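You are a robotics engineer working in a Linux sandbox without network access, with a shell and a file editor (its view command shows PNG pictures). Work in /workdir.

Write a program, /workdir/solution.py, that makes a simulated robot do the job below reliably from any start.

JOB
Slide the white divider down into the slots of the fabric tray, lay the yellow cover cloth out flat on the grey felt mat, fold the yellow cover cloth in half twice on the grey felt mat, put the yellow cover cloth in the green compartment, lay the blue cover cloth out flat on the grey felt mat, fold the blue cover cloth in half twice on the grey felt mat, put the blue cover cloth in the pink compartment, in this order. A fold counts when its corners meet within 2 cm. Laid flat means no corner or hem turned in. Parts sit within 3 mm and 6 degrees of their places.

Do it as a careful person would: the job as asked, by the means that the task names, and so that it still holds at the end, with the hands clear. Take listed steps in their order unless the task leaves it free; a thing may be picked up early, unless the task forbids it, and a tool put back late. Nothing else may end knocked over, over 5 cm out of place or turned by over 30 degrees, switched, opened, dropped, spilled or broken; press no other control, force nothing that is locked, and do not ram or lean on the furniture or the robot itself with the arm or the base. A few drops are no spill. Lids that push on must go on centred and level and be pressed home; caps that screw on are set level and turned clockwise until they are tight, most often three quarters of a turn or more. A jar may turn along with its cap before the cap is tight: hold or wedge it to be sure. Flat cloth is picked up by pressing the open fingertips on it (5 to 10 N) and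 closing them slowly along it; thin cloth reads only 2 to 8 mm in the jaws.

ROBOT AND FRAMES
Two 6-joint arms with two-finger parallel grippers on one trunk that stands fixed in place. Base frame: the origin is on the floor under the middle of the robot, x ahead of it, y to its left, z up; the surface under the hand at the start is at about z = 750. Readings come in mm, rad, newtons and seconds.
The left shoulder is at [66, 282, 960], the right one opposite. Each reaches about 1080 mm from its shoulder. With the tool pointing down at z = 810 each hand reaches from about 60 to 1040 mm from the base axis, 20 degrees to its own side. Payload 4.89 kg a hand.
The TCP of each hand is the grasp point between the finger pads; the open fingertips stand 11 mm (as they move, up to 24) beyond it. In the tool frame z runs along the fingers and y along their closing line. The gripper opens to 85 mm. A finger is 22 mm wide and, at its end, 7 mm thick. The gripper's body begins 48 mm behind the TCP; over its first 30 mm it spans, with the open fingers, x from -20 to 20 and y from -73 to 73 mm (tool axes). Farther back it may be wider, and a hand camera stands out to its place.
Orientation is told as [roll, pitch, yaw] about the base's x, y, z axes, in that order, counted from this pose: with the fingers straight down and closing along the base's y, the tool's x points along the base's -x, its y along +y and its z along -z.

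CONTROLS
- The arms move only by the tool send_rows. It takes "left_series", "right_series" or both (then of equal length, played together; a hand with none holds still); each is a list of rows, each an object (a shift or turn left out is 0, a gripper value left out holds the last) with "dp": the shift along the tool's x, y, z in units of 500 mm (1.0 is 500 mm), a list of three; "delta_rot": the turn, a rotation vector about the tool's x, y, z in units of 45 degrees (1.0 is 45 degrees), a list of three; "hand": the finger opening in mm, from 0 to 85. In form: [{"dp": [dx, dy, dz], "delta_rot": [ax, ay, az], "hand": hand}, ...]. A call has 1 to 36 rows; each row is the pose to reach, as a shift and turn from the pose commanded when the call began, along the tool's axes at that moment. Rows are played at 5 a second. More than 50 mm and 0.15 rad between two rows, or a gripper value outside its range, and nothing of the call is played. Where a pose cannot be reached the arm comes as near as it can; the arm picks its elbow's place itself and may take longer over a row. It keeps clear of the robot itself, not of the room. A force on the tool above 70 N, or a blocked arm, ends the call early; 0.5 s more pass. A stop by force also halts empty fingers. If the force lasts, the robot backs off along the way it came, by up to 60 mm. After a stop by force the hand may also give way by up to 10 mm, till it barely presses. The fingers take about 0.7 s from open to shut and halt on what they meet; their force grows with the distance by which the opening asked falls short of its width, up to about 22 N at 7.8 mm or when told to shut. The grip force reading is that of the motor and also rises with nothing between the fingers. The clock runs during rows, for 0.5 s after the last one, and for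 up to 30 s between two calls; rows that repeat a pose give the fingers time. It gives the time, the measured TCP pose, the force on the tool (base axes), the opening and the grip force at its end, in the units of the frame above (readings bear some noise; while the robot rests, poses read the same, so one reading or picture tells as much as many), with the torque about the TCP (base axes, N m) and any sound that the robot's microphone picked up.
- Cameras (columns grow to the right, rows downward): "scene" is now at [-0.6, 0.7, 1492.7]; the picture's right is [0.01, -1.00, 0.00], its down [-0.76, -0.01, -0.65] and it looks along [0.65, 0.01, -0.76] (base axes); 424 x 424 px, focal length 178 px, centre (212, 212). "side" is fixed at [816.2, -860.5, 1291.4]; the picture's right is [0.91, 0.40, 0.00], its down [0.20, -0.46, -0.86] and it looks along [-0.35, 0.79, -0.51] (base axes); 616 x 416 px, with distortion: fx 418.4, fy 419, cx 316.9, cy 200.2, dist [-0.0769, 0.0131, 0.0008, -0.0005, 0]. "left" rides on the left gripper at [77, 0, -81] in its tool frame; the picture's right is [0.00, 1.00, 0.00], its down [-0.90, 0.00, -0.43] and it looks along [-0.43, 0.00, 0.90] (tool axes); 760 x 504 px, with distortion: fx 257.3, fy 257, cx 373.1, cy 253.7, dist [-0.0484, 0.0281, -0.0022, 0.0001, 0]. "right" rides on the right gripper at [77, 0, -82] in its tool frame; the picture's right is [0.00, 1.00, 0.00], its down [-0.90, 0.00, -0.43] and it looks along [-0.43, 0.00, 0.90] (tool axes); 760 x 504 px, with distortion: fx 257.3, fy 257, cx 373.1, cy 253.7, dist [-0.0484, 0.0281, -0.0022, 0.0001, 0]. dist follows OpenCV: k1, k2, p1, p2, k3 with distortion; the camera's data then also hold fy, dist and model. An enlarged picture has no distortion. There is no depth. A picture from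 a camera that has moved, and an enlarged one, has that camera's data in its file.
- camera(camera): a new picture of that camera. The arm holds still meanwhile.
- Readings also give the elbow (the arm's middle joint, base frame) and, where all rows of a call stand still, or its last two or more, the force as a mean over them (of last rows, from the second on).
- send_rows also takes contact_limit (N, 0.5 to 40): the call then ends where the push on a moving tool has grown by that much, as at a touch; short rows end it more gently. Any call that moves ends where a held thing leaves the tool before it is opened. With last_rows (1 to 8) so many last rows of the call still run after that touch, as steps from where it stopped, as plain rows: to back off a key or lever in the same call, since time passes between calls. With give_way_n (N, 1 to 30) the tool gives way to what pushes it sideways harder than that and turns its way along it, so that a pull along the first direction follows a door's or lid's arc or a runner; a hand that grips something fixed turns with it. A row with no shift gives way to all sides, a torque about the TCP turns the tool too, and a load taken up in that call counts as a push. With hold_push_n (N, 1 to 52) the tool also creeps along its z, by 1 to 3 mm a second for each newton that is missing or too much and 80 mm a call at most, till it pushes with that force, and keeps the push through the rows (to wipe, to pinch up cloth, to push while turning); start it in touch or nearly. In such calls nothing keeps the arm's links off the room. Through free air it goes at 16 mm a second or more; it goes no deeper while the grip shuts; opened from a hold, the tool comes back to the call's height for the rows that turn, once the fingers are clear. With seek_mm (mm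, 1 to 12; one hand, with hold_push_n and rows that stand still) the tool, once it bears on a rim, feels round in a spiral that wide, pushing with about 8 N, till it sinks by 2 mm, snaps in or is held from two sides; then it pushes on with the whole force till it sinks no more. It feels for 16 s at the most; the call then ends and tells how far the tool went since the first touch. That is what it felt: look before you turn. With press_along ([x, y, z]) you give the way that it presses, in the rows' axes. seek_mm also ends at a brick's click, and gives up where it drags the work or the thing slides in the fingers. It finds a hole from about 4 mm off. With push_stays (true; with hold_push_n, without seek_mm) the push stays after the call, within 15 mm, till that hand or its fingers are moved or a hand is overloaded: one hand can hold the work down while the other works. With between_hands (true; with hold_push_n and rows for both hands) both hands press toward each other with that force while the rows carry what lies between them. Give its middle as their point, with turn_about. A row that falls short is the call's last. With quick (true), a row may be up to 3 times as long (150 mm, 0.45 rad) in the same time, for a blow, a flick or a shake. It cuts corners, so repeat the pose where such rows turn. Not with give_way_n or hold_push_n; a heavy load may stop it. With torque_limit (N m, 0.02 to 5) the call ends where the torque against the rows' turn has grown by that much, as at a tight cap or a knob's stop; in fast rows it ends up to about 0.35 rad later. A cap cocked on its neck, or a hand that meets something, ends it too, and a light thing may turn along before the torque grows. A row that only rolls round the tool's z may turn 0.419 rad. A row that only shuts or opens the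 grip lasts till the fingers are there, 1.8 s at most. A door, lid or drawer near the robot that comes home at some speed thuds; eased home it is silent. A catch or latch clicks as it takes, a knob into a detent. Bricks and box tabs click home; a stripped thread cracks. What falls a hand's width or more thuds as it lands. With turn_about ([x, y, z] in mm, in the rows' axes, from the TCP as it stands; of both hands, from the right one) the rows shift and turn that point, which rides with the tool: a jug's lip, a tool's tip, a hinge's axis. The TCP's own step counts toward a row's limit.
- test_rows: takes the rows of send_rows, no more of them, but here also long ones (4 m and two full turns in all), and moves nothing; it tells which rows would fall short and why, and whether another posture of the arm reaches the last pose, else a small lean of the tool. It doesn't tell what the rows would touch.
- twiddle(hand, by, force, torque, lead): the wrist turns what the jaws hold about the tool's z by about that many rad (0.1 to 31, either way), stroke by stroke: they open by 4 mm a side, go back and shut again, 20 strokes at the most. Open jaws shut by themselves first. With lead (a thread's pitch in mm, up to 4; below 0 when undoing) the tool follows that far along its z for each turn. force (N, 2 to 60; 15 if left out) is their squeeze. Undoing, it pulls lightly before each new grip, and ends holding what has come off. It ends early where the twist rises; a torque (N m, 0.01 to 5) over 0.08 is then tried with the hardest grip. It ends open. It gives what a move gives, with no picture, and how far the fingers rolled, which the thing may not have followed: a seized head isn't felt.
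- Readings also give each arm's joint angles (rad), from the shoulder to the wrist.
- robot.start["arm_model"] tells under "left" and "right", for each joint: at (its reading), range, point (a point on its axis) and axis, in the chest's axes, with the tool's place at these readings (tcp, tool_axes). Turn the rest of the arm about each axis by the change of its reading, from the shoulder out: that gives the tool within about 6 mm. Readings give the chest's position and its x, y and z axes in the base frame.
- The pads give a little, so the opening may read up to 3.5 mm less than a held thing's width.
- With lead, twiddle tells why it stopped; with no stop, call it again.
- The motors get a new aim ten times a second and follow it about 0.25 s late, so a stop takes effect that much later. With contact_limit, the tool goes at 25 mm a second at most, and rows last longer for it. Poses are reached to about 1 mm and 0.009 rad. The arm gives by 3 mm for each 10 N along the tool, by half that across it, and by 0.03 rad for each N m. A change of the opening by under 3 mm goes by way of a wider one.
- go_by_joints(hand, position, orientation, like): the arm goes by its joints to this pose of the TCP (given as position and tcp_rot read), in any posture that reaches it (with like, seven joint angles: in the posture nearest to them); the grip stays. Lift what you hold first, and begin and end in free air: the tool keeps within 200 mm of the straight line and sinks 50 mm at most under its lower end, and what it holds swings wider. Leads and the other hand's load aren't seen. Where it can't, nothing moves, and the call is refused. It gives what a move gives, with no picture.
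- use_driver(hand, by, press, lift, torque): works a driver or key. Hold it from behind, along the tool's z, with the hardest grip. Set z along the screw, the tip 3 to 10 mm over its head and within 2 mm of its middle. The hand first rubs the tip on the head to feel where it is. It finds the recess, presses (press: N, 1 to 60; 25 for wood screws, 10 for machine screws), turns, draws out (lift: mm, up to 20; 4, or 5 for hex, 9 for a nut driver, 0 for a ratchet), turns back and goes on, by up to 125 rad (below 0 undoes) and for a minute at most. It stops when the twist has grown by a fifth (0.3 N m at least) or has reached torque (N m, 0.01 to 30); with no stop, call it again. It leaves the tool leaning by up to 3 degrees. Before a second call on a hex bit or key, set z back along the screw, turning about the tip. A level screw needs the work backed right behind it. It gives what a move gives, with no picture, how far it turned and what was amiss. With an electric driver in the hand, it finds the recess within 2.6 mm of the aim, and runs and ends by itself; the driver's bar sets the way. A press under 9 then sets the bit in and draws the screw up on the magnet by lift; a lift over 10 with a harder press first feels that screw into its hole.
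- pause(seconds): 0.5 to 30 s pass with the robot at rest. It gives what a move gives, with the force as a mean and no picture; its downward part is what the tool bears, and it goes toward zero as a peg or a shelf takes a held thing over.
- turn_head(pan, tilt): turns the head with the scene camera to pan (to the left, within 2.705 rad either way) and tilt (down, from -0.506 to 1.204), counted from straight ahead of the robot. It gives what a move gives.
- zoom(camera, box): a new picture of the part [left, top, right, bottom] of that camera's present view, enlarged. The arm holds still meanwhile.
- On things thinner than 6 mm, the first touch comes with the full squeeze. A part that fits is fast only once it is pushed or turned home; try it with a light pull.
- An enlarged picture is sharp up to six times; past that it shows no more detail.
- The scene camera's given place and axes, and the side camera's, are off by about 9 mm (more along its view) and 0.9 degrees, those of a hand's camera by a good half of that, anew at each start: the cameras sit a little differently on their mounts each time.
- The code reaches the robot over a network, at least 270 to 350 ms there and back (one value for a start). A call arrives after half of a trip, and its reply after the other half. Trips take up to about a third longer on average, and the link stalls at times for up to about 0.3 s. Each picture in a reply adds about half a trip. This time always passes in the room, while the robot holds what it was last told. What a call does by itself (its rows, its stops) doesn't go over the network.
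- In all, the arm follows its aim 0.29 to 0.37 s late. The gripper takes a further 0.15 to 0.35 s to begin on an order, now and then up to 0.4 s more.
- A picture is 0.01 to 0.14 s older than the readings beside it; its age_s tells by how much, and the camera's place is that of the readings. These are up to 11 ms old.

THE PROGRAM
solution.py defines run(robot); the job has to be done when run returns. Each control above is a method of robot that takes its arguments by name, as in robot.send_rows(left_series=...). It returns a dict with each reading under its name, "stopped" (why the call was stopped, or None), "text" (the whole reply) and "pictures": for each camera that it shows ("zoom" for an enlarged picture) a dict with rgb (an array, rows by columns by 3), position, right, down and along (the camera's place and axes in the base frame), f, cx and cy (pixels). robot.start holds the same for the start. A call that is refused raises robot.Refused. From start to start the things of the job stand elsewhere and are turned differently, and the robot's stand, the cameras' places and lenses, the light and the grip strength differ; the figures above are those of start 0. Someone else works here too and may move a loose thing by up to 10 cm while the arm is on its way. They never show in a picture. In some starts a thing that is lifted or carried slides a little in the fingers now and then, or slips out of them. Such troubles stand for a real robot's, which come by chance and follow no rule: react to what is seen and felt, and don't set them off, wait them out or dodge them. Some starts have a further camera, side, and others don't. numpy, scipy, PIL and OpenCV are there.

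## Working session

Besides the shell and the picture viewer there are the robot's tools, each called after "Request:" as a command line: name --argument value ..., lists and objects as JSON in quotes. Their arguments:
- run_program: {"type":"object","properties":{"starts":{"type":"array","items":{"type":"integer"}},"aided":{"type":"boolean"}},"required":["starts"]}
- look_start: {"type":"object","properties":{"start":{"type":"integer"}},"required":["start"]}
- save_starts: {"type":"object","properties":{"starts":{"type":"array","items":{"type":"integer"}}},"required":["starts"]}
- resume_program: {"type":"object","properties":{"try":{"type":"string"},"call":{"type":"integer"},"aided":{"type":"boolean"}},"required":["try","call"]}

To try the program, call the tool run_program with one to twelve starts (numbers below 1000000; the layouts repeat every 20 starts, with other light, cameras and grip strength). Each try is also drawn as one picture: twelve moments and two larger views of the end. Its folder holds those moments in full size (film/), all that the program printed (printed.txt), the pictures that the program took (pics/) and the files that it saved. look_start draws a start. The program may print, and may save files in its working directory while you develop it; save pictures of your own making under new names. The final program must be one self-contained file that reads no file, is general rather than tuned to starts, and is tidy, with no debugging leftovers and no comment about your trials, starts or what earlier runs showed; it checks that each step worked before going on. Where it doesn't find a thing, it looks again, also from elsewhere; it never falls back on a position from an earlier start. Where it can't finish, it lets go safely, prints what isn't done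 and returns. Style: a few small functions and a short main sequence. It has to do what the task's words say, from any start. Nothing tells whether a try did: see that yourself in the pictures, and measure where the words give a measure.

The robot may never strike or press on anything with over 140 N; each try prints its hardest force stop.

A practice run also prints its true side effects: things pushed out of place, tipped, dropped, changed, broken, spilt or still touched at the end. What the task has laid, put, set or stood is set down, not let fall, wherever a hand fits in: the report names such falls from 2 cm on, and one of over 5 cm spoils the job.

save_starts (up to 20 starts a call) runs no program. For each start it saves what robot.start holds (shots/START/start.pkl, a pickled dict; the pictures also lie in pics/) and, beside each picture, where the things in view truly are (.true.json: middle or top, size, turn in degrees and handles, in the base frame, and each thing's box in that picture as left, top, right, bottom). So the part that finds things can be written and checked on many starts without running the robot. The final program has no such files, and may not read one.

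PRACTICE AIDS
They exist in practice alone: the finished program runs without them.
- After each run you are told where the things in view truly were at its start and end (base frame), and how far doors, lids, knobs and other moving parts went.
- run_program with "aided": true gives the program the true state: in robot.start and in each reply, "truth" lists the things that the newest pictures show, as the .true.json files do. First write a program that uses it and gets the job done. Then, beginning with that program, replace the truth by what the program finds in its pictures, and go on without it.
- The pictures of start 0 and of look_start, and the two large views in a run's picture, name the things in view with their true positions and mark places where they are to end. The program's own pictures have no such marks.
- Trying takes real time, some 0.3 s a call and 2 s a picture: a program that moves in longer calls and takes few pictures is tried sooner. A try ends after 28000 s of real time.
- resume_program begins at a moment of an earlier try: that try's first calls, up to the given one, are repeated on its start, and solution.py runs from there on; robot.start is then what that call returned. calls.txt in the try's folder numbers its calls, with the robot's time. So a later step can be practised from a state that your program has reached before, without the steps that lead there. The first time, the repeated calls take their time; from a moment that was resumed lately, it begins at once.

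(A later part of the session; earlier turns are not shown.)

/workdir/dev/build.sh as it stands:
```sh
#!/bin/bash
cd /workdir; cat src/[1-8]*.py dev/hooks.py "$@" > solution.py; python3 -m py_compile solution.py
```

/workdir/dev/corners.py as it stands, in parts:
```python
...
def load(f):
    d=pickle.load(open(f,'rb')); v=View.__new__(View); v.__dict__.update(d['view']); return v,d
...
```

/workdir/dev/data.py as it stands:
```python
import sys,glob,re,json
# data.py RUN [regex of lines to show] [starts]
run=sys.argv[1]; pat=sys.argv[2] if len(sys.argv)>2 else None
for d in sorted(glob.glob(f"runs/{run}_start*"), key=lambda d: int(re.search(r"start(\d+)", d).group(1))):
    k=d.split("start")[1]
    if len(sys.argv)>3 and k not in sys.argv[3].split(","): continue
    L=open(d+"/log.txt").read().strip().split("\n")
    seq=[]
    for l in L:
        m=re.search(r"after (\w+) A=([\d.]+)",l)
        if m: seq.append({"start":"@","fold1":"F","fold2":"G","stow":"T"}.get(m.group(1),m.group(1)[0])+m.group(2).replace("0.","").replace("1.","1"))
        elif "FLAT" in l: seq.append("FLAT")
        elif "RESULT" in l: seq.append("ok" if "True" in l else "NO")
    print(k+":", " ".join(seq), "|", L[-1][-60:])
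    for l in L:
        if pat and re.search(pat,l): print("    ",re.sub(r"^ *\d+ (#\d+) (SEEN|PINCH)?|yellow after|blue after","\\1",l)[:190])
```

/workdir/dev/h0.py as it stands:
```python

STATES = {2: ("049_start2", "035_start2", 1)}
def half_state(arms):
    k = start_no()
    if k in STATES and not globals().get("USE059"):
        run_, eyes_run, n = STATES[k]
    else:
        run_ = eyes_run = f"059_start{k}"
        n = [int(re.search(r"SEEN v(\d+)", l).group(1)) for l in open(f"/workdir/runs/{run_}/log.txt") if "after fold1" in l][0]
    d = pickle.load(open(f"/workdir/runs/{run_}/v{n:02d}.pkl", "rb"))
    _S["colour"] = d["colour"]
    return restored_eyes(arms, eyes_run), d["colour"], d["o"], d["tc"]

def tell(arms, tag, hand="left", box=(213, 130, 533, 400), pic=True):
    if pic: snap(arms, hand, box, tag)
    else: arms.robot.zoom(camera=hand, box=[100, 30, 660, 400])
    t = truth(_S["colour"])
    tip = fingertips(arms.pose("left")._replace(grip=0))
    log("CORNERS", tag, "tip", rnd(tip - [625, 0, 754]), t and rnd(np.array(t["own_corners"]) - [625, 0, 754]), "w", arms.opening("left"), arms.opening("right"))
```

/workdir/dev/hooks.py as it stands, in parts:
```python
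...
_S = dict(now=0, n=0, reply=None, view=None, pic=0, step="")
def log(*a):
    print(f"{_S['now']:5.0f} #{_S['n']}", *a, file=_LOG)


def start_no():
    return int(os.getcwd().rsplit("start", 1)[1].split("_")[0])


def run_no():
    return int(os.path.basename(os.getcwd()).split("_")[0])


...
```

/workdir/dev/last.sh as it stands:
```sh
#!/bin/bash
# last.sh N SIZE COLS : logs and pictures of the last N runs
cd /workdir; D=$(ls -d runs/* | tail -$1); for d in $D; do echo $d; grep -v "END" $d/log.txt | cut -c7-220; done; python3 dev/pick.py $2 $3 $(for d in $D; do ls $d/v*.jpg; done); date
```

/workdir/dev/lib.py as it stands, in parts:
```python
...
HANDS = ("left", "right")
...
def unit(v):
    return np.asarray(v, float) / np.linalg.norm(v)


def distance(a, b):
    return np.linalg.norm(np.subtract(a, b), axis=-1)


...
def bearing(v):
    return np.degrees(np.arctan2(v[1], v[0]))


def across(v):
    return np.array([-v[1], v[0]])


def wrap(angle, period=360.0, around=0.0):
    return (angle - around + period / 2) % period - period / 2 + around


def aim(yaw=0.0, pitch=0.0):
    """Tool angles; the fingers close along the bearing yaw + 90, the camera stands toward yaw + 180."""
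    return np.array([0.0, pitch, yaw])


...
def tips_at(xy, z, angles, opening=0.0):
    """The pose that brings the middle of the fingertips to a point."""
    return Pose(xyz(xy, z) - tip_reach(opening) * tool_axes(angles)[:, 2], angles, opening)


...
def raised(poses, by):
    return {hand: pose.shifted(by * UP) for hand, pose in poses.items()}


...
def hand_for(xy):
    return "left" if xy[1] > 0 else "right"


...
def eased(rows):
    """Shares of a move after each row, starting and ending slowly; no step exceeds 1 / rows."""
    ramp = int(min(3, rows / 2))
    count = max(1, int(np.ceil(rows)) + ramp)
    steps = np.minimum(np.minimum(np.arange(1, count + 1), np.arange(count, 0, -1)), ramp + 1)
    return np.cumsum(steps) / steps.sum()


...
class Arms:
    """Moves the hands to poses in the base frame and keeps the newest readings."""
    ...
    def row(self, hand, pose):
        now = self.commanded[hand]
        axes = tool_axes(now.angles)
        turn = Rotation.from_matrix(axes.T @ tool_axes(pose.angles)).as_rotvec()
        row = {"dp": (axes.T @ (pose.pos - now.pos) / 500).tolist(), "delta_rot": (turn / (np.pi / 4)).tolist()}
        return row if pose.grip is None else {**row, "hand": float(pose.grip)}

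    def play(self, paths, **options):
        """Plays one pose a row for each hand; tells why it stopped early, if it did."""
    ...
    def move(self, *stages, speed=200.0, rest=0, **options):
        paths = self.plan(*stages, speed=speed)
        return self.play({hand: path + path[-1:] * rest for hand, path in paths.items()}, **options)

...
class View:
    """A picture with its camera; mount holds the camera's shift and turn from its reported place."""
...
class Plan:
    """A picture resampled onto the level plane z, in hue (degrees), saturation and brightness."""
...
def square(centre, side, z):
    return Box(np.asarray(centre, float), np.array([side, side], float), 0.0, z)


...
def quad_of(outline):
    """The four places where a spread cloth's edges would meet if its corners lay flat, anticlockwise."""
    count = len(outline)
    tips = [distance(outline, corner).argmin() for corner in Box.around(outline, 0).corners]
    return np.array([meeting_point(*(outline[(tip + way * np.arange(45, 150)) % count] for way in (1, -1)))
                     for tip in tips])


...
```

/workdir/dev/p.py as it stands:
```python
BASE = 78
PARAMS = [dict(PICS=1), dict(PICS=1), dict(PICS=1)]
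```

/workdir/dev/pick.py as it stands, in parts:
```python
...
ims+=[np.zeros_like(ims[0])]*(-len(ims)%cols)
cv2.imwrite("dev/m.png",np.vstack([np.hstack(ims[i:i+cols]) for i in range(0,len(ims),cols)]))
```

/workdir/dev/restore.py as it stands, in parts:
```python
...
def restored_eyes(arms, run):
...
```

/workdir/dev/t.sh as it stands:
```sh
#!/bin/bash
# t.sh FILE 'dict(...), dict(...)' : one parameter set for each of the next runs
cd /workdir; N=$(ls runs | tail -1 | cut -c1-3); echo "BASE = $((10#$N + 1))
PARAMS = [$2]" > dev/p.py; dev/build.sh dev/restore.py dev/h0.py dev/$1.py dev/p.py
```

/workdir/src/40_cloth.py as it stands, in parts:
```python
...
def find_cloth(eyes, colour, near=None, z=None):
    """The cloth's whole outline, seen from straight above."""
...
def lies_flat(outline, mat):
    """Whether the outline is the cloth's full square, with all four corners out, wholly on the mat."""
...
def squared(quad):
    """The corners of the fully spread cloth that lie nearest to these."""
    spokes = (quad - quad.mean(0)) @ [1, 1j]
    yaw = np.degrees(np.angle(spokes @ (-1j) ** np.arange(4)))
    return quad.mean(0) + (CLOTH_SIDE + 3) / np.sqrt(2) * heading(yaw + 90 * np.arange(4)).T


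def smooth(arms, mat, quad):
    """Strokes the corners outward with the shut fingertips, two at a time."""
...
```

```bash
cd /workdir; python3 dev/data.py 059 "SEEN.*A=(0.9|1.0)" | cut -c1-200 | head -120; cat runs/080_start2/log.txt; ls runs/080_start2; python3 - <<'E'
import json,glob
f=sorted(glob.glob('shots/0/*.true.json')+glob.glob('shots/0/pics/*.true.json'))[0]
d=json.load(open(f))
for t in (d if isinstance(d,list) else d.get('things',d)):
    if 'cloth' in str(t)[:80]: print(t)
E
```

```text
0: @26 d39 s63 s81 i91 i91 s84 i88 s87 i93 i93 s90 i98 FLAT F50 ok G31 NO |   561 #196 END
     #77 v5  iron A=0.91 sh[2,3,0,2] [265,276,242,272] | open 0.92 top 772 err[1,1,25,6] z[4,1,1,1]
     #87 v6  iron A=0.91 sh[2,4,0,2] [266,276,248,276] | open 0.92 top 768 err[1,1,26,13] z[4,1,1,1]
     #135 v10  iron A=0.93 sh[2,4,1,4] [257,270,259,275] | open 0.93 top 767 err[3,2,13,16] z[11,1,1,1]
     #145 v11  iron A=0.93 sh[0,2,4,7] [261,273,262,275] | open 0.94 top 768 err[1,0,15,17] z[7,1,1,1]
     #159 v12  spread A=0.90 sh[0,3,6,5] [254,263,262,277] | open 0.92 top 777 err[7,11,4,11] z[7,1,1,1]
     #169 v13  iron A=0.98 sh[2,2,5,1] [276,272,265,276] | open 0.99 top 768 err[4,11,5,2] z[7,1,1,5]
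1: @33 d46 d52 s46 d57 s68 s80 i93 i94 s53 s70 s84 | <run_path>.Failed: dev time limit
     #117 v8  iron A=0.93 sh[6,14,1,3] [231,276,284,277] | open 0.94 top 780 err[50,16,2,2] z[8,1,1,1]
     #127 v9  iron A=0.94 sh[4,0,13,1] [276,234,276,285] | open 0.95 top 780 err[7,48,14,1] z[1,8,1,1]
2: @26 d36 s56 d52 s72 s91 i93 i94 s95 i97 FLAT F49 ok G27 NO |   476 #167 END
     #96 v6  spread A=0.91 sh[23,3,2,14] [250,265,263,271] | open 0.93 top 775 err[44,8,2,29] z[2,2,4,1]
     #106 v7  iron A=0.93 sh[20,5,0,0] [255,269,263,270] | open 0.95 top 770 err[35,11,2,3] z[1,2,3,1]
     #116 v8  iron A=0.94 sh[1,1,4,15] [268,263,272,267] | open 0.96 top 769 err[13,2,3,22] z[1,3,1,1]
     #130 v9  spread A=0.95 sh[2,6,1,1] [265,275,270,262] | open 0.96 top 770 err[2,6,2,4] z[1,3,2,1]
     #140 v10  iron A=0.97 sh[2,4,0,1] [274,276,274,262] | open 0.98 top 767 err[2,4,8,1] z[1,1,1,1]
3: @33 d52 s57 s47 s64 s64 d52 s71 s86 i87 s95 i100 i101 | <run_path>.Failed: dev time limit
     #164 v11  spread A=0.95 sh[5,4,1,4] [265,281,267,260] | open 0.96 top 769 err[5,9,6,1] z[1,15,1,12]
     #174 v12  iron A=1.00 sh[3,4,8,3] [276,278,278,278] | open 1.0 top 767 err[3,6,15,7] z[1,12,1,10]
     #184 v13  iron A=1.01 sh[3,8,2,2] [280,278,278,277] | open 1.0 top 765 err[4,15,5,3] z[9,1,8,1]
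4: @26 d44 s65 s68 s91 i99 i99 s96 i100 i100 s96 i100 i100 | <run_path>.Failed: dev time limit
     #87 v5  spread A=0.91 sh[2,0,8,4] [248,269,262,273] | open 0.91 top 782 err[12,9,10,3] z[1,13,1,1]
     #97 v6  iron A=0.99 sh[6,1,10,3] [277,280,272,272] | open 0.99 top 763 err[7,2,18,3] z[1,3,1,1]
     #107 v7  iron A=0.99 sh[4,1,10,3] [275,280,276,273] | open 1.0 top 760 err[5,1,18,1] z[1,1,1,1]
     #121 v8  spread A=0.96 sh[6,0,12,3] [274,275,262,275] | open 0.97 top 769 err[7,2,20,2] z[1,1,1,1]
     #131 v9  iron A=1.00 sh[2,1,10,4] [277,281,276,274] | open 0.99 top 760 err[3,1,17,2] z[1,1,1,1]
     #141 v10  iron A=1.00 sh[2,1,10,3] [279,279,274,275] | open 1.0 top 760 err[2,1,16,2] z[1,1,1,1]
     #156 v11  spread A=0.96 sh[4,2,9,4] [272,269,264,277] | open 0.96 top 771 err[5,5,12,2] z[1,1,1,1]
     #166 v12  iron A=1.00 sh[4,2,8,3] [276,281,275,274] | open 1.0 top 764 err[4,1,13,1] z[1,1,1,1]
     #176 v13  iron A=1.00 sh[3,1,8,3] [278,278,276,275] | open 1.0 top 762 err[3,1,15,1] z[1,1,1,1]
5: @32 d52 s75 s94 i94 i96 s87 i92 i91 s95 i99 s88 d52 | <run_path>.Failed: dev time limit
     #74 v4  spread A=0.94 sh[5,10,3,1] [238,276,285,278] | open 0.93 top 778 err[12,9,2,1] z[1,1,1,5]
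     #84 v5  iron A=0.94 sh[1,12,1,2] [244,277,286,277] | open 0.95 top 772 err[18,11,2,3] z[1,1,1,2]
     #94 v6  iron A=0.96 sh[0,9,1,2] [243,279,284,279] | open 0.96 top 770 err[19,8,2,3] z[1,1,1,3]
     #119 v8  iron A=0.92 sh[4,5,5,2] [249,277,249,275] | open 0.91 top 780 err[14,20,5,4] z[7,12,1,4]
     #129 v9  iron A=0.91 sh[3,0,5,4] [254,276,254,274] | open 0.92 top 769 err[22,2,6,5] z[1,1,1,3]
     #145 v10  spread A=0.95 sh[8,6,2,0] [277,283,267,257] | open 0.95 top 780 err[13,6,7,1] z[11,5,1,1]
     #155 v11  iron A=0.99 sh[4,10,1,5] [278,279,273,272] | open 0.99 top 766 err[5,23,2,7] z[5,1,1,7]
6: @26 d43 s68 s91 i99 FLAT F51 ok G30 NO |   295 #109 END
     #72 v4  spread A=0.91 sh[5,8,7,0] [269,258,274,260] | open 0.91 top 774 err[8,8,7,4] z[1,1,1,13]
     #82 v5  iron A=0.99 sh[1,4,4,2] [276,275,273,277] | open 0.99 top 765 err[3,6,4,2] z[11,1,1,1]
7: @33 d43 s72 s73 s73 s76 d75 s79 s78 s72 d49 s60 | <run_path>.Failed: dev time limit
8: @26 d45 s56 s57 s75 s92 i97 i100 s97 i99 i100 s96 i100 i100 | <run_path>.Failed: dev time limit
     #102 v6  spread A=0.92 sh[3,3,19,3] [269,272,239,277] | open 0.94 top 779 err[3,1,44,4] z[1,1,1,9]
     #112 v7  iron A=0.97 sh[5,7,1,3] [276,269,269,279] | open 0.98 top 765 err[4,17,1,2] z[2,1,6,1]
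     #122 v8  iron A=1.00 sh[3,12,1,0] [273,277,279,277] | open 0.99 top 762 err[3,19,1,1] z[2,1,5,1]
     #137 v9  spread A=0.97 sh[5,11,4,2] [270,279,275,267] | open 0.98 top 768 err[2,16,3,4] z[2,1,10,1]
     #147 v10  iron A=0.99 sh[2,9,2,1] [276,275,275,279] | open 1.0 top 764 err[0,12,3,0] z[1,1,7,1]
     #157 v11  iron A=1.00 sh[1,2,10,1] [277,275,279,279] | open 1.0 top 763 err[1,3,16,1] z[1,1,1,4]
     #171 v12  spread A=0.96 sh[5,9,3,3] [268,279,269,268] | open 0.97 top 767 err[3,13,4,6] z[1,1,4,3]
     #181 v13  iron A=1.00 sh[2,9,2,2] [276,276,277,277] | open 1.0 top 764 err[0,13,4,4] z[2,1,3,1]
     #191 v14  iron A=1.00 sh[3,10,2,2] [277,277,277,280] | open 1.0 top 764 err[2,14,5,3] z[2,1,3,1]
9: @33 d50 s71 s72 s94 i100 FLAT F51 ok G29 NO |   326 #123 END
     #87 v5  spread A=0.94 sh[9,3,6,2] [276,272,254,267] | open 0.94 top 775 err[16,2,12,5] z[14,16,5,5]
     #97 v6  iron A=1.00 sh[3,0,1,1] [278,278,276,279] | open 1.0 top 766 err[7,3,5,4] z[12,5,1,4]
10: @26 d47 s66 s92 i97 FLAT F51 ok G27 NO |   289 #107 END
     #70 v4  spread A=0.92 sh[6,4,10,4] [257,260,261,275] | open 0.93 top 772 err[12,14,8,15] z[1,3,1,1]
     #80 v5  iron A=0.97 sh[4,6,3,3] [267,279,274,270] | open 0.97 top 767 err[4,6,4,6] z[1,1,1,1]
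11: @33 d40 s60 s92 i99 FLAT F51 ok G27 NO |   301 #108 END
     #71 v4  spread A=0.92 sh[2,8,2,9] [270,261,250,276] | open 0.92 top 775 err[3,19,5,15] z[1,1,5,16]
     #81 v5  iron A=0.99 sh[2,7,2,5] [276,277,275,275] | open 0.99 top 769 err[4,10,4,9] z[1,1,7,12]
    0 #0 PARAMS {'PICS': 1}
    0 #0 HALF [[-137,12,14],[-137,10,4],[140,11,4],[138,14,3]]
  366 #6 CORNERS gathered tip [127,0,0] [[-136,12,14],[-137,10,5],[126,-5,20],[127,-1,19]] w 7.8 61.9
  373 #10 CORNERS leant tip [121,-1,10] [[-136,12,14],[-137,10,5],[116,-6,38],[127,2,37]] w 2.0 61.9
  389 #15 PINCH fold2 True r[755,-107]y-45o62 w4.7 g2
  389 #16 CORNERS pinched tip [121,-2,11] [[-136,6,14],[-136,7,6],[116,-7,37],[127,2,39]] w 2.0 4.7
  396 #18 CORNERS laid tip [-88,-2,26] [[-133,4,19],[-134,7,10],[-109,-7,26],[-133,-1,29]] w 2.0 2.5
  408 #23 SEEN v5 yellow after fold2 A=0.25 box[141,139] around[144,142] short[2,2,4,6] dent-5 | open 0.26 top 781 SPREAD 16 flat15 [[-2,2,15],[-2,2,8],[8,-6,18],[-4,2,17]]
  408 #23 RESULT fold2 True
  408 #24 END
calls.txt
film
film.png
log.txt
pics
printed.txt
solution.py
v01.jpg
v02.jpg
v03.jpg
v04.jpg
v05.jpg
v05.pkl
v06.jpg
{'name': 'yellow cover cloth', 'centre': [556.0, 307.0, 767.0], 'corners': [[502.0, 205.0, 758.0], [600.0, 181.0, 751.0], [583.0, 376.0, 781.0], [540.0, 397.0, 751.0]], 'top_z': 800.0, 'own_corners': [[517.0, 301.0, 752.0], [540.0, 397.0, 751.0], [505.0, 247.0, 774.0], [600.0, 181.0, 751.0]], 'lies_open': 0.27, 'box': [282, 90, 435, 197]}
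{'name': 'blue cover cloth', 'centre': [750.0, 308.0, 766.0], 'corners': [[645.0, 335.0, 751.0], [785.0, 182.0, 751.0], [859.0, 296.0, 753.0], [708.0, 385.0, 751.0]], 'top_z': 803.0, 'own_corners': [[645.0, 335.0, 751.0], [712.0, 268.0, 751.0], [785.0, 182.0, 751.0], [804.0, 389.0, 751.0]], 'lies_open': 0.35, 'box': [306, 215, 417, 326]}
```

```bash
cd /workdir; cat dev/pick.py; ls runs/059_start4/pics | tail -5; python3 - <<'E'
import sys,glob,json,pickle,re
sys.path.insert(0,'dev')
import os
os.system('cat src/[1-8]*.py > dev/lib.py')
from lib import *
from PIL import Image
def load(path):
    d=json.load(open(path[:-3]+'json')); d['rgb']=np.asarray(Image.open(path).convert('RGB')); return d
tiles=[]
for run,vs in (('059_start4',(5,6,7,8,10,13)),('059_start8',(7,8,9,11,12,14)),('059_start3',(11,12,13))):
    zs=sorted(glob.glob(f'runs/{run}/pics/*_zoom.png'))
    n=len(glob.glob(f'runs/{run}/v*.pkl'))
    for v in vs:
        d=pickle.load(open(f'runs/{run}/v{v:02d}.pkl','rb'))
        p=load(zs[len(zs)-(n-v)-1]); view=View(p)
        q=quad_of(d['o']); tc=d['tc']; order=distance(q[:,None],tc[:,:2]).argmin(1); k=distance(q,tc[order,:2]).argmax()
        c=q[k]+25*unit(q.mean(0)-q[k])
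        pl=Plan(view,square(c,110,756),110/300)
        im=np.ascontiguousarray(np.clip(pl.rgb,0,255).astype(np.uint8)[:300,:300,::-1])
        cv2.putText(im,f'{run[-1]}.{v} {d["step"]} {distance(q[k],tc[order[k],:2]):.0f}',(4,20),0,.7,(0,0,255),2)
        tiles.append(im)
while len(tiles)%6: tiles.append(np.zeros_like(tiles[0]))
cv2.imwrite('dev/m.png',np.vstack([np.hstack(tiles[i:i+6]) for i in range(0,len(tiles),6)]))
E
```

```text
import sys, glob, cv2, numpy as np
# pick.py SIZE COLS file...
size, cols = int(sys.argv[1]), int(sys.argv[2])
ims=[cv2.imread(f) for f in sys.argv[3:]]
ims=[cv2.resize(i,(size,int(size*ims[0].shape[0]/ims[0].shape[1])),interpolation=cv2.INTER_AREA) for i in ims]
ims+=[np.zeros_like(ims[0])]*(-len(ims)%cols)
cv2.imwrite("dev/m.png",np.vstack([np.hstack(ims[i:i+cols]) for i in range(0,len(ims),cols)]))
191_zoom.png
202_zoom.json
202_zoom.png
213_zoom.json
213_zoom.png
```

View /workdir/dev/m.png

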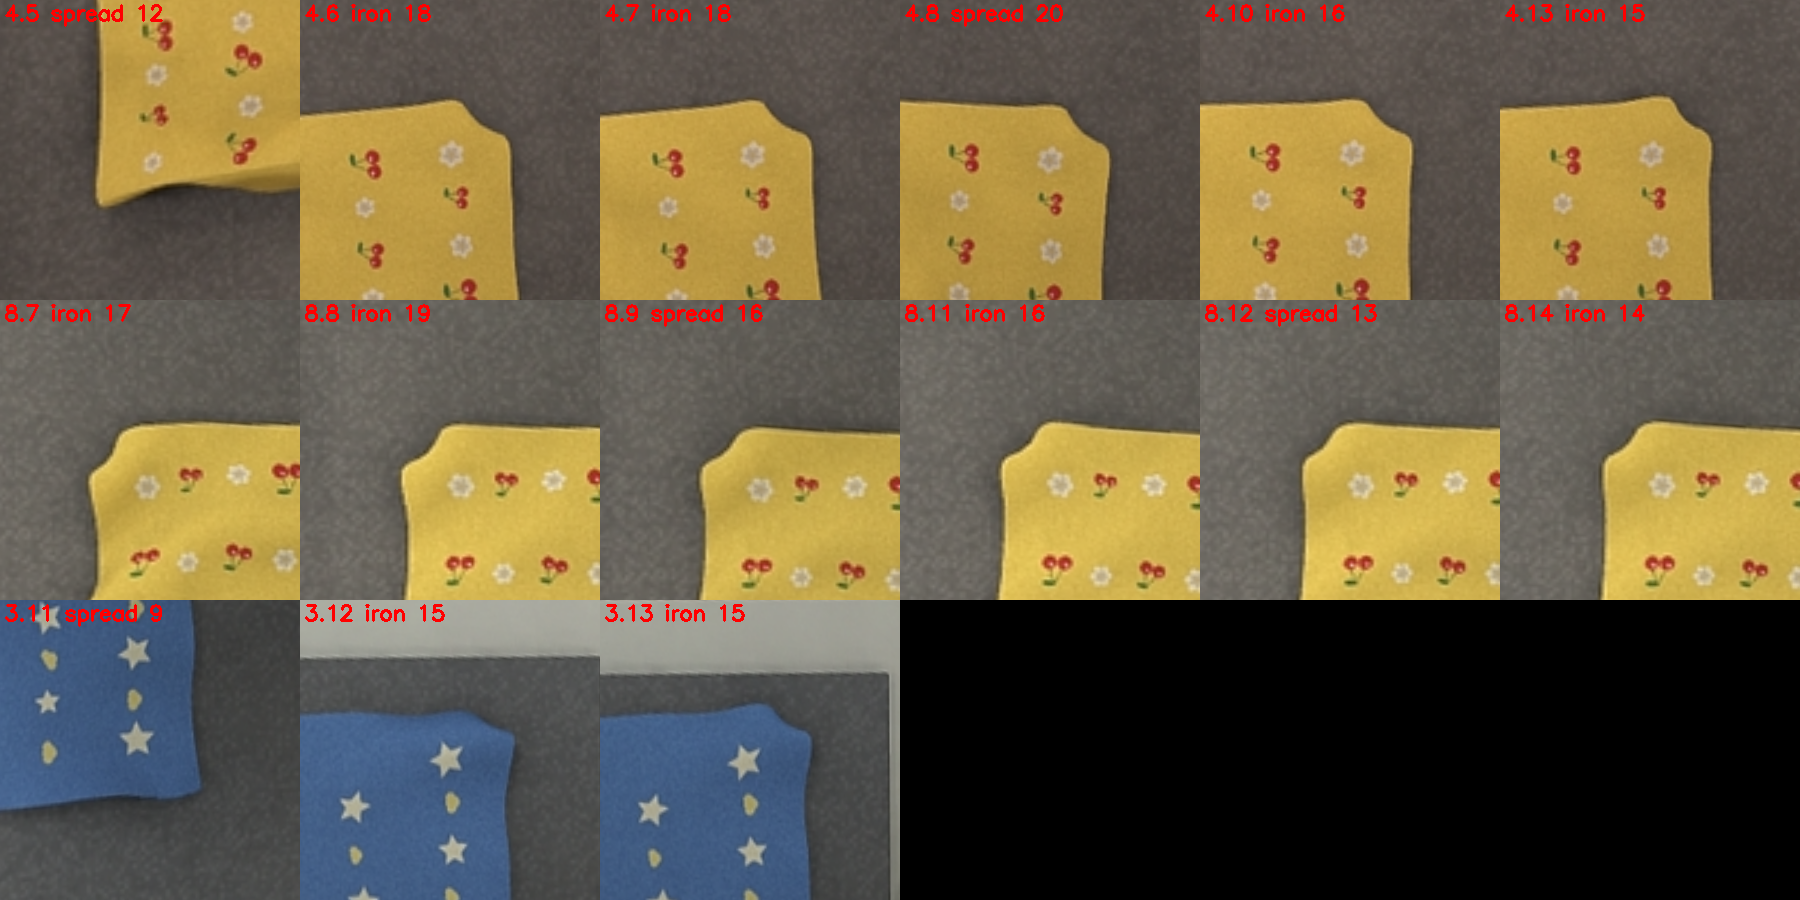

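```bash
cd /workdir; python3 dev/pick.py 300 6 runs/059_start7/v0[2-9].jpg runs/059_start7/v10.jpg runs/059_start1/v0[3-9].jpg runs/059_start1/v1[0-1].jpg runs/059_start5/v0[4-9].jpg runs/059_start5/v1[0-2].jpg runs/059_start0/v0[4-6].jpg; grep -h "PINCH\|STRETCH\|!!" runs/059_start7/log.txt | cut -c1-150
```

```text
   74 #35 PINCH draw True l[802,373]y86o60 w2.3 g9
  117 #48 PINCH spread True l[552,-8]y24o60 w4.1 g7 r[747,-133]y-54o60 w1.9 g24
  124 #50 STRETCH 250 w 4.1 1.9
  126 #51 !! left hand out of reach, approached as far as the arm can: row 1 (row 1: joint 3 at its end (1 is at the shoulder); short w=4.1,1.9
  152 #62 !! stopped in row 6 (right hand): the held thing left the tool; the commanded pose is now the measured one w=27.4,30.4
  161 #64 PINCH spread False l[712,-76]y-35o60 w0.0 g0 r[484,-122]y-119o60 w3.2 g4
  193 #76 PINCH spread True l[491,120]y-42o60 w3.6 g8 r[474,-119]y58o45 w4.0 g3
  200 #78 STRETCH 245 w 3.6 4.0
  201 #79 !! left hand out of reach, approached as far as the arm can: row 1 (row 1: joint 3 at its end (1 is at the shoulder); short w=3.6,4.0
  244 #91 PINCH spread True l[491,111]y-41o60 w3.7 g5 r[472,-130]y53o45 w3.7 g4
  250 #93 STRETCH 251 w 4.0 3.7
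  252 #94 !! left hand out of reach, approached as far as the arm can: row 1 (row 1: joint 3 at its end (1 is at the shoulder); short w=4.0,3.7
  288 #107 !! stopped in row 5 (right hand): the held thing left the tool; the commanded pose is now the measured one w=29.6,0.0
  288 #107 PINCH draw False r[705,-80]y-33o60 w0.0 g0
  310 #117 !! stopped in row 6 (right hand): the held thing left the tool; the commanded pose is now the measured one w=29.2,20.9
  325 #119 PINCH spread True l[482,101]y-41o60 w2.6 g24 r[474,-131]y56o60 w3.6 g7
  332 #121 STRETCH 256 w 2.6 3.6
  334 #122 !! left hand out of reach, approached as far as the arm can: row 1 (row 1: joint 3 at its end (1 is at the shoulder); short w=2.6,3.6
  370 #134 !! stopped in row 5 (left hand): the held thing left the tool; the commanded pose is now the measured one w=0.0,3.9
  371 #135 PINCH spread False l[711,-68]y-31o60 w0.0 g0 r[487,-138]y-117o60 w3.9 g5
  399 #146 !! stopped in row 4 (left hand): the held thing left the tool; the commanded pose is now the measured one w=0.0,2.5
  400 #147 PINCH spread False l[622,145]y53o42 w0.0 g19 r[699,-78]y-34o60 w2.5 g4
  425 #159 PINCH draw True r[490,-136]y-110o60 w3.5 g24
  464 #171 PINCH spread True l[741,113]y54o60 w2.5 g3 r[543,-11]y-36o60 w3.8 g23
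  472 #173 STRETCH 253 w 2.2 3.8
```

View /workdir/dev/m.png

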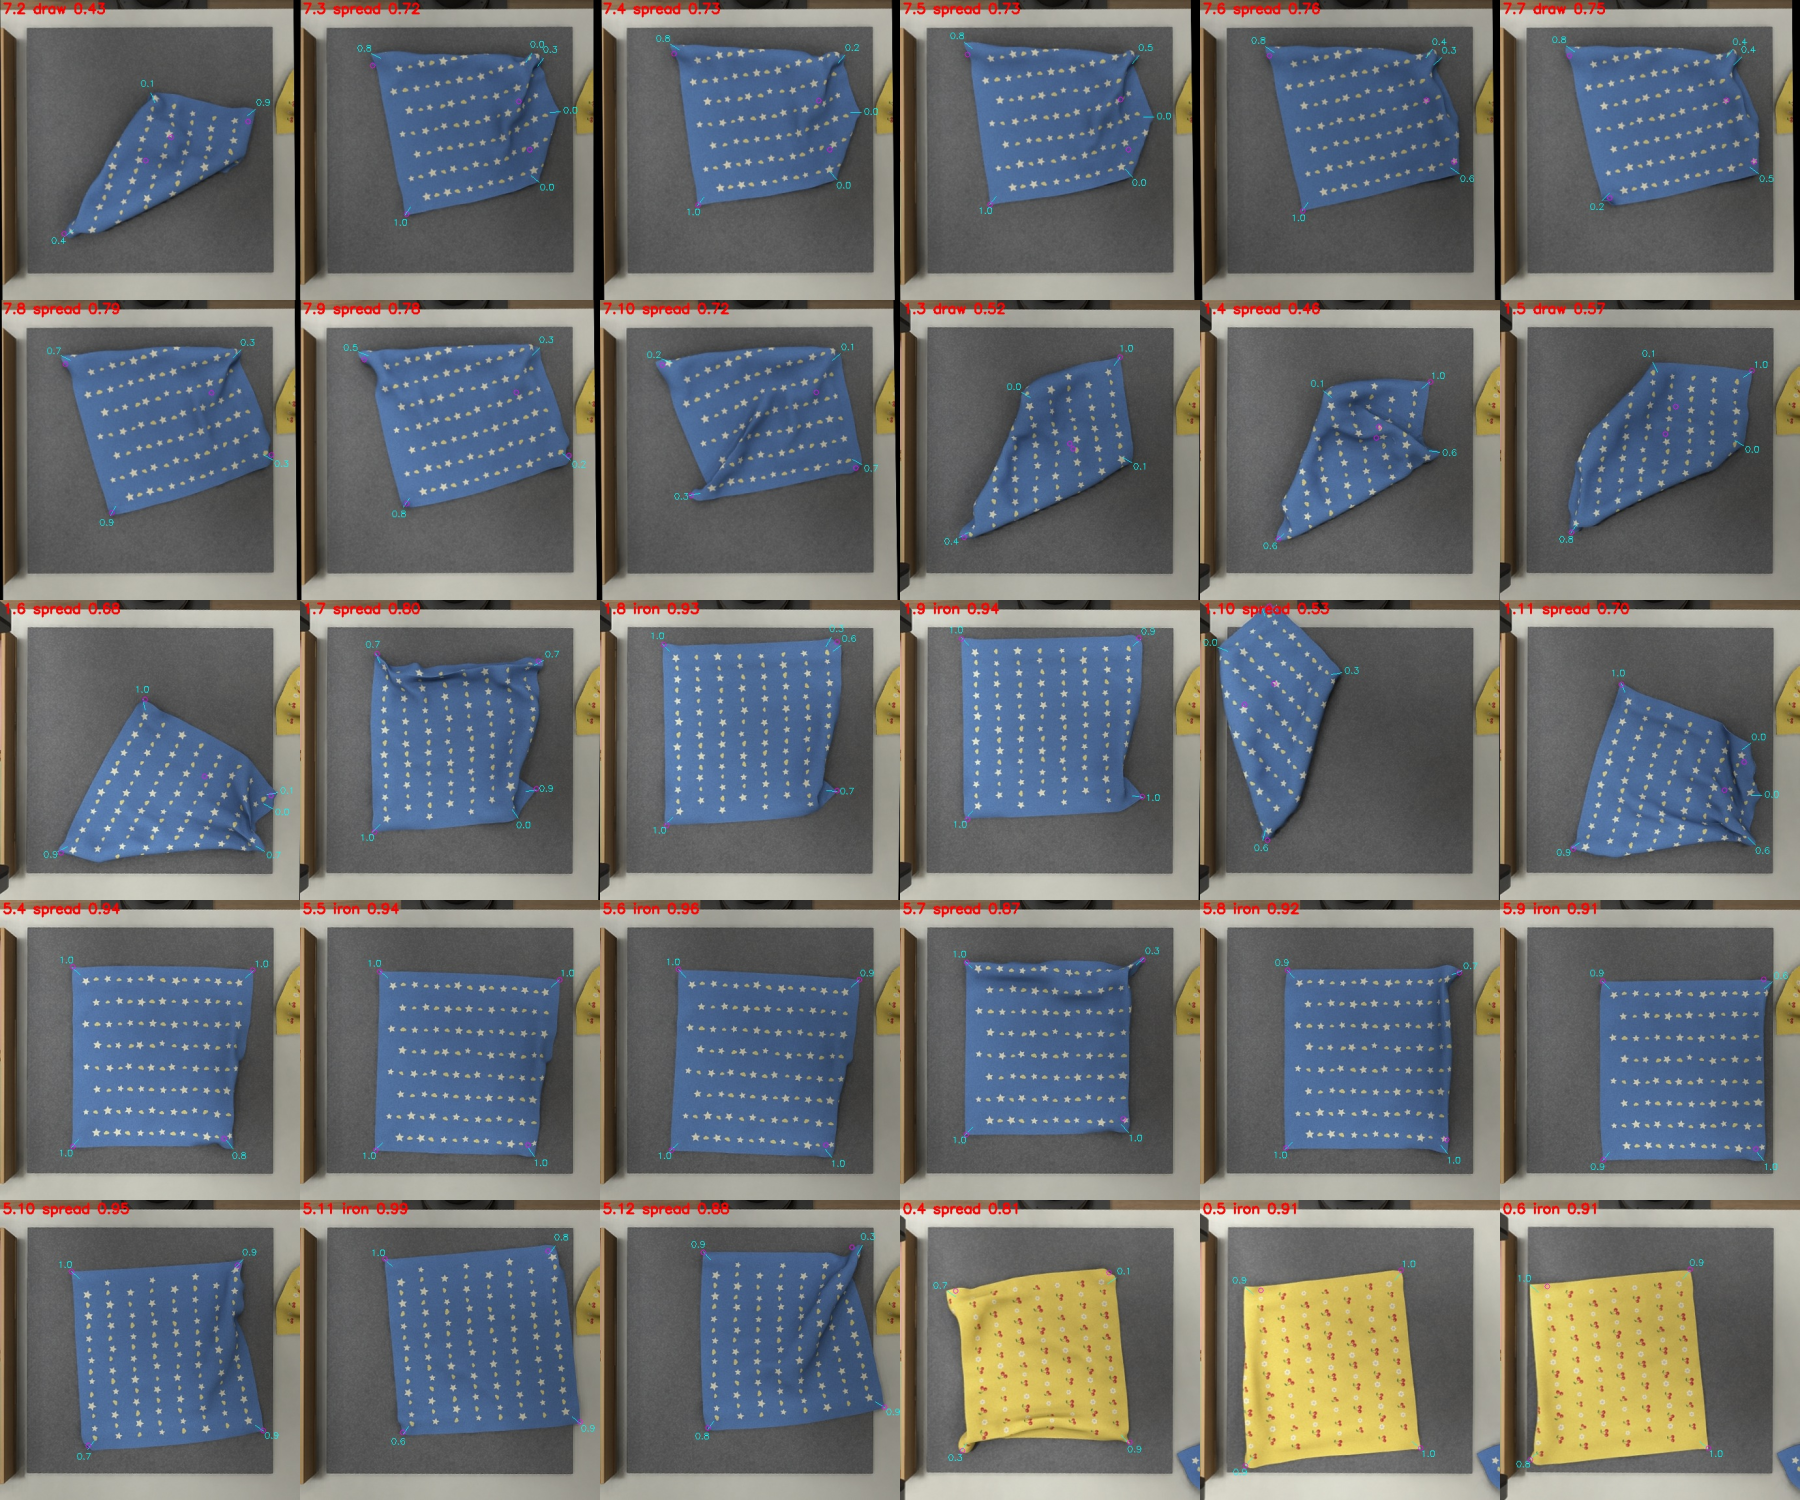

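```bash
cd /workdir; for r in 035 059; do for k in 0 1 2 3 4 5 6 7 8 9 10 11; do f=runs/${r}_start$k/log.txt; [ -f $f ] && echo "$r $k n=$(grep "PINCH \(draw\|spread\)" $f | grep -o " w[0-9.]*" | wc -l) miss=$(grep "PINCH \(draw\|spread\)" $f | grep -o "o[0-9]* w0\.[0-4]" | tr '\n' ' ') left=$(grep -c 'left the tool' $f)"; done; done; sed -n 60,80p runs/059_start4/calls.txt | cut -c1-150; grep SEEN runs/059_start5/log.txt | cut -c1-60;  grep SEEN runs/059_start4/log.txt | cut -c1-60; cat dev/f3.py
```

```text
035 0 n=7 miss= left=0
035 1 n=14 miss=o60 w0.3  left=1
035 2 n=13 miss= left=0
035 3 n=13 miss= left=0
035 4 n=7 miss= left=1
035 5 n=12 miss= left=1
035 6 n=15 miss=o60 w0.2  left=1
035 7 n=0 miss= left=0
035 8 n=0 miss= left=0
035 9 n=15 miss=o60 w0.0 o60 w0.1  left=3
035 10 n=13 miss=o60 w0.0  left=1
035 11 n=14 miss= left=0
059 0 n=11 miss= left=0
059 1 n=15 miss=o60 w0.0  left=1
059 2 n=10 miss= left=0
059 3 n=16 miss= left=2
059 4 n=11 miss= left=1
059 5 n=12 miss=o60 w0.0  left=2
059 6 n=5 miss= left=0
059 7 n=19 miss=o60 w0.0 o60 w0.0 o60 w0.0 o42 w0.0  left=5
059 8 n=13 miss= left=2
059 9 n=7 miss= left=0
059 10 n=5 miss= left=0
059 11 n=5 miss= left=0
60 144.2 s send_rows
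61 145.4 s send_rows
62 146.8 s send_rows
63 151.6 s send_rows
64 153.8 s send_rows
65 158.3 s send_rows
66 160.9 s send_rows
67 166.0 s send_rows
68 172.0 s send_rows
69 174.4 s send_rows
70 176.4 s send_rows
71 182.0 s send_rows
72 182.2 s zoom
73 182.8 s test_rows
74 186.6 s send_rows
75 187.9 s send_rows
76 189.1 s send_rows
77 190.5 s send_rows
78 199.1 s send_rows
79 201.3 s send_rows
80 206.2 s send_rows
   54 #28 SEEN v1 blue after start A=0.32 | open 0.35 top 80
   97 #43 SEEN v2 blue after draw A=0.52 | open 0.51 top 791
  149 #59 SEEN v3 blue after spread A=0.75 | open 0.75 top 7
  190 #74 SEEN v4 blue after spread A=0.94 sh[5,10,3,1] [238
  217 #84 SEEN v5 blue after iron A=0.94 sh[1,12,1,2] [244,2
  244 #94 SEEN v6 blue after iron A=0.96 sh[0,9,1,2] [243,27
  298 #109 SEEN v7 blue after spread A=0.87 sh[2,1,1,2] [261
  325 #119 SEEN v8 blue after iron A=0.92 sh[4,5,5,2] [249,2
  352 #129 SEEN v9 blue after iron A=0.91 sh[3,0,5,4] [254,2
  394 #145 SEEN v10 blue after spread A=0.95 sh[8,6,2,0] [27
  422 #155 SEEN v11 blue after iron A=0.99 sh[4,10,1,5] [278
  455 #168 SEEN v12 blue after spread A=0.88 sh[8,5,3,5] [27
  498 #181 SEEN v13 blue after draw A=0.52 | open 0.53 top 7
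   54 #28 SEEN v1 yellow after start A=0.26 | open 0.27 top 
   94 #41 SEEN v2 yellow after draw A=0.44 | open 0.43 top 8
  137 #56 SEEN v3 yellow after spread A=0.65 | open 0.64 top
  182 #72 SEEN v4 yellow after spread A=0.68 | open 0.67 top
  227 #87 SEEN v5 yellow after spread A=0.91 sh[2,0,8,4] [24
  254 #97 SEEN v6 yellow after iron A=0.99 sh[6,1,10,3] [277
  282 #107 SEEN v7 yellow after iron A=0.99 sh[4,1,10,3] [27
  325 #121 SEEN v8 yellow after spread A=0.96 sh[6,0,12,3] [
  352 #131 SEEN v9 yellow after iron A=1.00 sh[2,1,10,4] [27
  379 #141 SEEN v10 yellow after iron A=1.00 sh[2,1,10,3] [2
  424 #156 SEEN v11 yellow after spread A=0.96 sh[4,2,9,4] [
  451 #166 SEEN v12 yellow after iron A=1.00 sh[4,2,8,3] [27
  478 #176 SEEN v13 yellow after iron A=1.00 sh[3,1,8,3] [27

@guarded
def run(robot):
    global UNDERLAP, FOLD_TILT, SECOND_OPENING, SHAKE
    k = start_no()
    UNDERLAP, FOLD_TILT, SECOND_OPENING, SHAKE = 0, [0, 30][k // 2 % 2], [56, 64, 74][k % 3], k // 4 % 3 > 0
    log("PARAMS", FOLD_TILT, SECOND_OPENING, SHAKE)
    arms = Arms(robot)
    eyes = Eyes(arms)
    tray = find_tray(eyes)
    colour = ["yellow", "blue"][k % 2]
    def limit(*a, **kw):
        if _S["now"] > 470: raise Failed("dev time limit")
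    wrapped("spread", before=limit); wrapped("draw", before=limit)
    outline = lay_flat(arms, eyes, tray.box, colour)
    outline = fold_once(arms, eyes, colour, outline)
    fold_again(arms, eyes, colour, outline)
```

```bash
cd /workdir; cat > dev/u1.py <<'E'

def drag(arms, mat, strokes, force=3.5, z0=4):
    def tips(share, height):
        return {hand: tips_at(a + share * (b - a), mat.z + height, aim(yaw)) for hand, (a, b, yaw) in strokes.items()}
    arms.move(tips(0, 60))
    arms.move(tips(0, z0), speed=80)
    length = max(distance(a, b) for a, b, _ in strokes.values())
    rows = [tips(share, z0) for share in ([0, 0, 0] if force else []) + [*eased(length / 6), 1]]
    arms.play({hand: [row[hand] for row in rows] for hand in strokes}, **(dict(hold_push_n=force) if force else {}))
    arms.move(raised({hand: arms.commanded[hand] for hand in strokes}, 50))


@guarded
def run(robot):
    P = PARAMS[run_no() - BASE]; log("PARAMS", P)
    k = start_no(); run_ = f"059_start{k}"
    arms = Arms(robot); eyes = restored_eyes(arms, run_); mat = eyes.mat
    d = pickle.load(open(f"/workdir/runs/{run_}/v{P['v']:02d}.pkl", "rb")); outline, colour = d["o"], d["colour"]
    for kind, depth, travel, force, z0 in P["acts"]:
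        _S["step"] = f"{kind}{depth}_{travel}"
        quad = quad_of(outline)
        if kind == "tip":
            i = distance(quad[:, None], outline).min(1).argmax(); inward = unit(quad.mean(0) - quad[i])
            a = quad[i] + depth * inward
            drag(arms, mat, {hand_for(a): (a, a + travel * inward, wrap(bearing(inward), 180))}, force, z0)
        elif kind == "hem":
            i = P["edge"](quad); edge = quad[i] - quad[i - 1]; inward = across(unit(edge))
            strokes = {}
            for hand, t in zip(HANDS, P.get("at", (0.5,))):
                a = quad[i - 1] + t * edge + depth * inward
                strokes[hand] = (a, a + travel * inward, wrap(bearing(edge), 180))
            drag(arms, mat, strokes, force, z0)
        elif kind == "iron":
            smooth(arms, mat, quad)
        elif kind == "tipiron":
            goals, ordered = squared(quad), np.argsort(quad[:, 0])
            for pair in (ordered[:2], ordered[2:]):
                index = dict(zip(HANDS, pair[np.argsort(-quad[pair, 1])]))
                inward = {hand: unit(quad.mean(0) - quad[i]) for hand, i in index.items()}
                drag(arms, mat, {h: (quad[i] + depth * inward[h], goals[i] + depth * inward[h], wrap(bearing(inward[h]), 180)) for h, i in index.items()}, force, z0)
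        outline = find_cloth(eyes, colour, mat.centre)
        if lies_flat(outline, mat): log("FLAT"); break
E
dev/t.sh u1 'dict(v=6, acts=[("tip",32,25,3.5,4),("tipiron",10,0,3.5,4)])'
```

```text
(no output)
```

Request:
resume_program --try "059_start4" --call 97 --aided true

```text
start 4: the program ran to its end; ended at 295 s after 16 calls; force stops 0; side effects: none; picture: runs/081_start4/film.png
truly, at the start (base frame, mm): white divider middle [536.0, -478.0, 779.0], turned -3.0 degrees; yellow cover cloth middle [556.0, 307.0, 767.0], its own corners [[517.0, 301.0, 752.0], [540.0, 397.0, 751.0], [505.0, 247.0, 774.0], [600.0, 181.0, 751.0]], 27% lying open; grey felt mat top [625.0, -15.0, 754.0], turned -90.0 degrees; green compartment top [723.0, -315.0, 757.0], turned -90.0 degrees; blue cover cloth middle [750.0, 308.0, 766.0], its own corners [[645.0, 335.0, 751.0], [712.0, 268.0, 751.0], [785.0, 182.0, 751.0], [804.0, 389.0, 751.0]], 35% lying open; pink compartment top [544.0, -315.0, 757.0], turned -90.0 degrees; fabric tray middle [633.0, -315.0, 770.0], turned -90.0 degrees; slotted stand middle [536.0, -478.0, 760.0], turned -93.0 degrees
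truly, at the end (base frame, mm): white divider middle [536.0, -478.0, 779.0], turned -3.0 degrees; yellow cover cloth middle [640.0, -27.0, 755.0], its own corners [[766.0, 124.0, 756.0], [492.0, 96.0, 755.0], [517.0, -178.0, 755.0], [794.0, -148.0, 755.0]], 100% lying open; grey felt mat top [625.0, -15.0, 754.0], turned -90.0 degrees; green compartment top [723.0, -315.0, 757.0], turned -90.0 degrees; blue cover cloth middle [750.0, 308.0, 766.0], its own corners [[645.0, 335.0, 751.0], [712.0, 268.0, 751.0], [785.0, 182.0, 751.0], [804.0, 389.0, 751.0]], 35% lying open; pink compartment top [544.0, -315.0, 757.0], turned -90.0 degrees; fabric tray middle [633.0, -315.0, 770.0], turned -90.0 degrees
truly, parts that move: light switch rocker turns from -7 (shut) to 7 (open) degrees: 7 at the start, 7 to 7 on the way, 7 at the end
```

```bash
cd /workdir; dev/last.sh 1 460 4
```

```text
runs/081_start4
#0 PARAMS {'v': 6, 'acts': [('tip', 32, 25, 3.5, 4), ('tipiron', 10, 0, 3.5, 4)]}
#6 SEEN v1 yellow after tip32_25 A=0.96 sh[6,1,3,3] [277,280,254,259] | open 0.96 top 772 err[7,2,4,3] z[1,3,1,1]
#16 SEEN v2 yellow after tipiron10_0 A=0.99 sh[1,3,2,4] [277,276,274,277] | open 1.0 top 759 err[1,1,3,6] z[2,1,1,1]
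#16 FLAT
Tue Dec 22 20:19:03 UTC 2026
```

```bash
cd /workdir; ls runs | tail -3; python3 - <<'E'
import sys,pickle
sys.path.insert(0,'dev')
from lib import *
for v in (4,5,6):
    d=pickle.load(open(f'runs/059_start5/v{v:02d}.pkl','rb')); print(np.round(quad_of(d['o'])).tolist(), d['tc'].tolist())
for v in (4,5,6):
    d=pickle.load(open(f'runs/059_start0/v{v:02d}.pkl','rb')); print(np.round(quad_of(d['o'])).tolist(), d['tc'].tolist())
E
grep SEEN runs/059_start0/log.txt | cut -c1-60
```

```text
079_start10
080_start2
081_start4
[[771.0, 103.0], [499.0, 151.0], [495.0, -134.0], [772.0, -134.0]] [[773.0, -134.0, 759.0], [760.0, 98.0, 755.0], [502.0, 142.0, 755.0], [497.0, -134.0, 755.0]]
[[786.0, 112.0], [514.0, 163.0], [502.0, -123.0], [779.0, -132.0]] [[778.0, -129.0, 756.0], [770.0, 104.0, 755.0], [517.0, 153.0, 755.0], [504.0, -123.0, 755.0]]
[[789.0, 104.0], [515.0, 160.0], [500.0, -124.0], [778.0, -139.0]] [[778.0, -136.0, 757.0], [770.0, 101.0, 755.0], [517.0, 152.0, 755.0], [501.0, -125.0, 755.0]]
[[765.0, 110.0], [497.0, 83.0], [535.0, -160.0], [762.0, -143.0]] [[767.0, 107.0, 757.0], [507.0, 75.0, 755.0], [535.0, -160.0, 756.0], [780.0, -150.0, 760.0]]
[[777.0, 93.0], [502.0, 64.0], [531.0, -177.0], [803.0, -170.0]] [[776.0, 93.0, 758.0], [503.0, 63.0, 755.0], [534.0, -152.0, 755.0], [803.0, -176.0, 755.0]]
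[[776.0, 75.0], [501.0, 47.0], [528.0, -199.0], [803.0, -189.0]] [[776.0, 74.0, 758.0], [502.0, 46.0, 755.0], [528.0, -173.0, 755.0], [794.0, -199.0, 755.0]]
   56 #28 SEEN v1 yellow after start A=0.26 | open 0.27 top 
   96 #41 SEEN v2 yellow after draw A=0.39 | open 0.39 top 8
  138 #54 SEEN v3 yellow after spread A=0.63 | open 0.63 top
  178 #67 SEEN v4 yellow after spread A=0.81 sh[5,11,3,9] [2
  206 #77 SEEN v5 yellow after iron A=0.91 sh[2,3,0,2] [265,
  234 #87 SEEN v6 yellow after iron A=0.91 sh[2,4,0,2] [266,
  280 #101 SEEN v7 yellow after spread A=0.84 sh[1,5,1,7] [2
  308 #111 SEEN v8 yellow after iron A=0.88 sh[0,2,1,9] [265
  350 #125 SEEN v9 yellow after spread A=0.87 sh[13,4,2,10] 
  378 #135 SEEN v10 yellow after iron A=0.93 sh[2,4,1,4] [25
  406 #145 SEEN v11 yellow after iron A=0.93 sh[0,2,4,7] [26
  449 #159 SEEN v12 yellow after spread A=0.90 sh[0,3,6,5] [
  477 #169 SEEN v13 yellow after iron A=0.98 sh[2,2,5,1] [27
  516 #182 SEEN v14 yellow after fold1 A=0.50 box[276,139] a
  561 #196 SEEN v16 yellow after fold2 A=0.31 box[172,154] a
```

```bash
cd /workdir; dev/t.sh u1 'dict(v=5, edge=lambda q: 3, acts=[("hem",45,55,3.5,4),("tipiron",12,0,3.5,4),("tip",34,28,3.5,4),("tipiron",10,0,3.5,4)])'
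```

```text
(no output)
```

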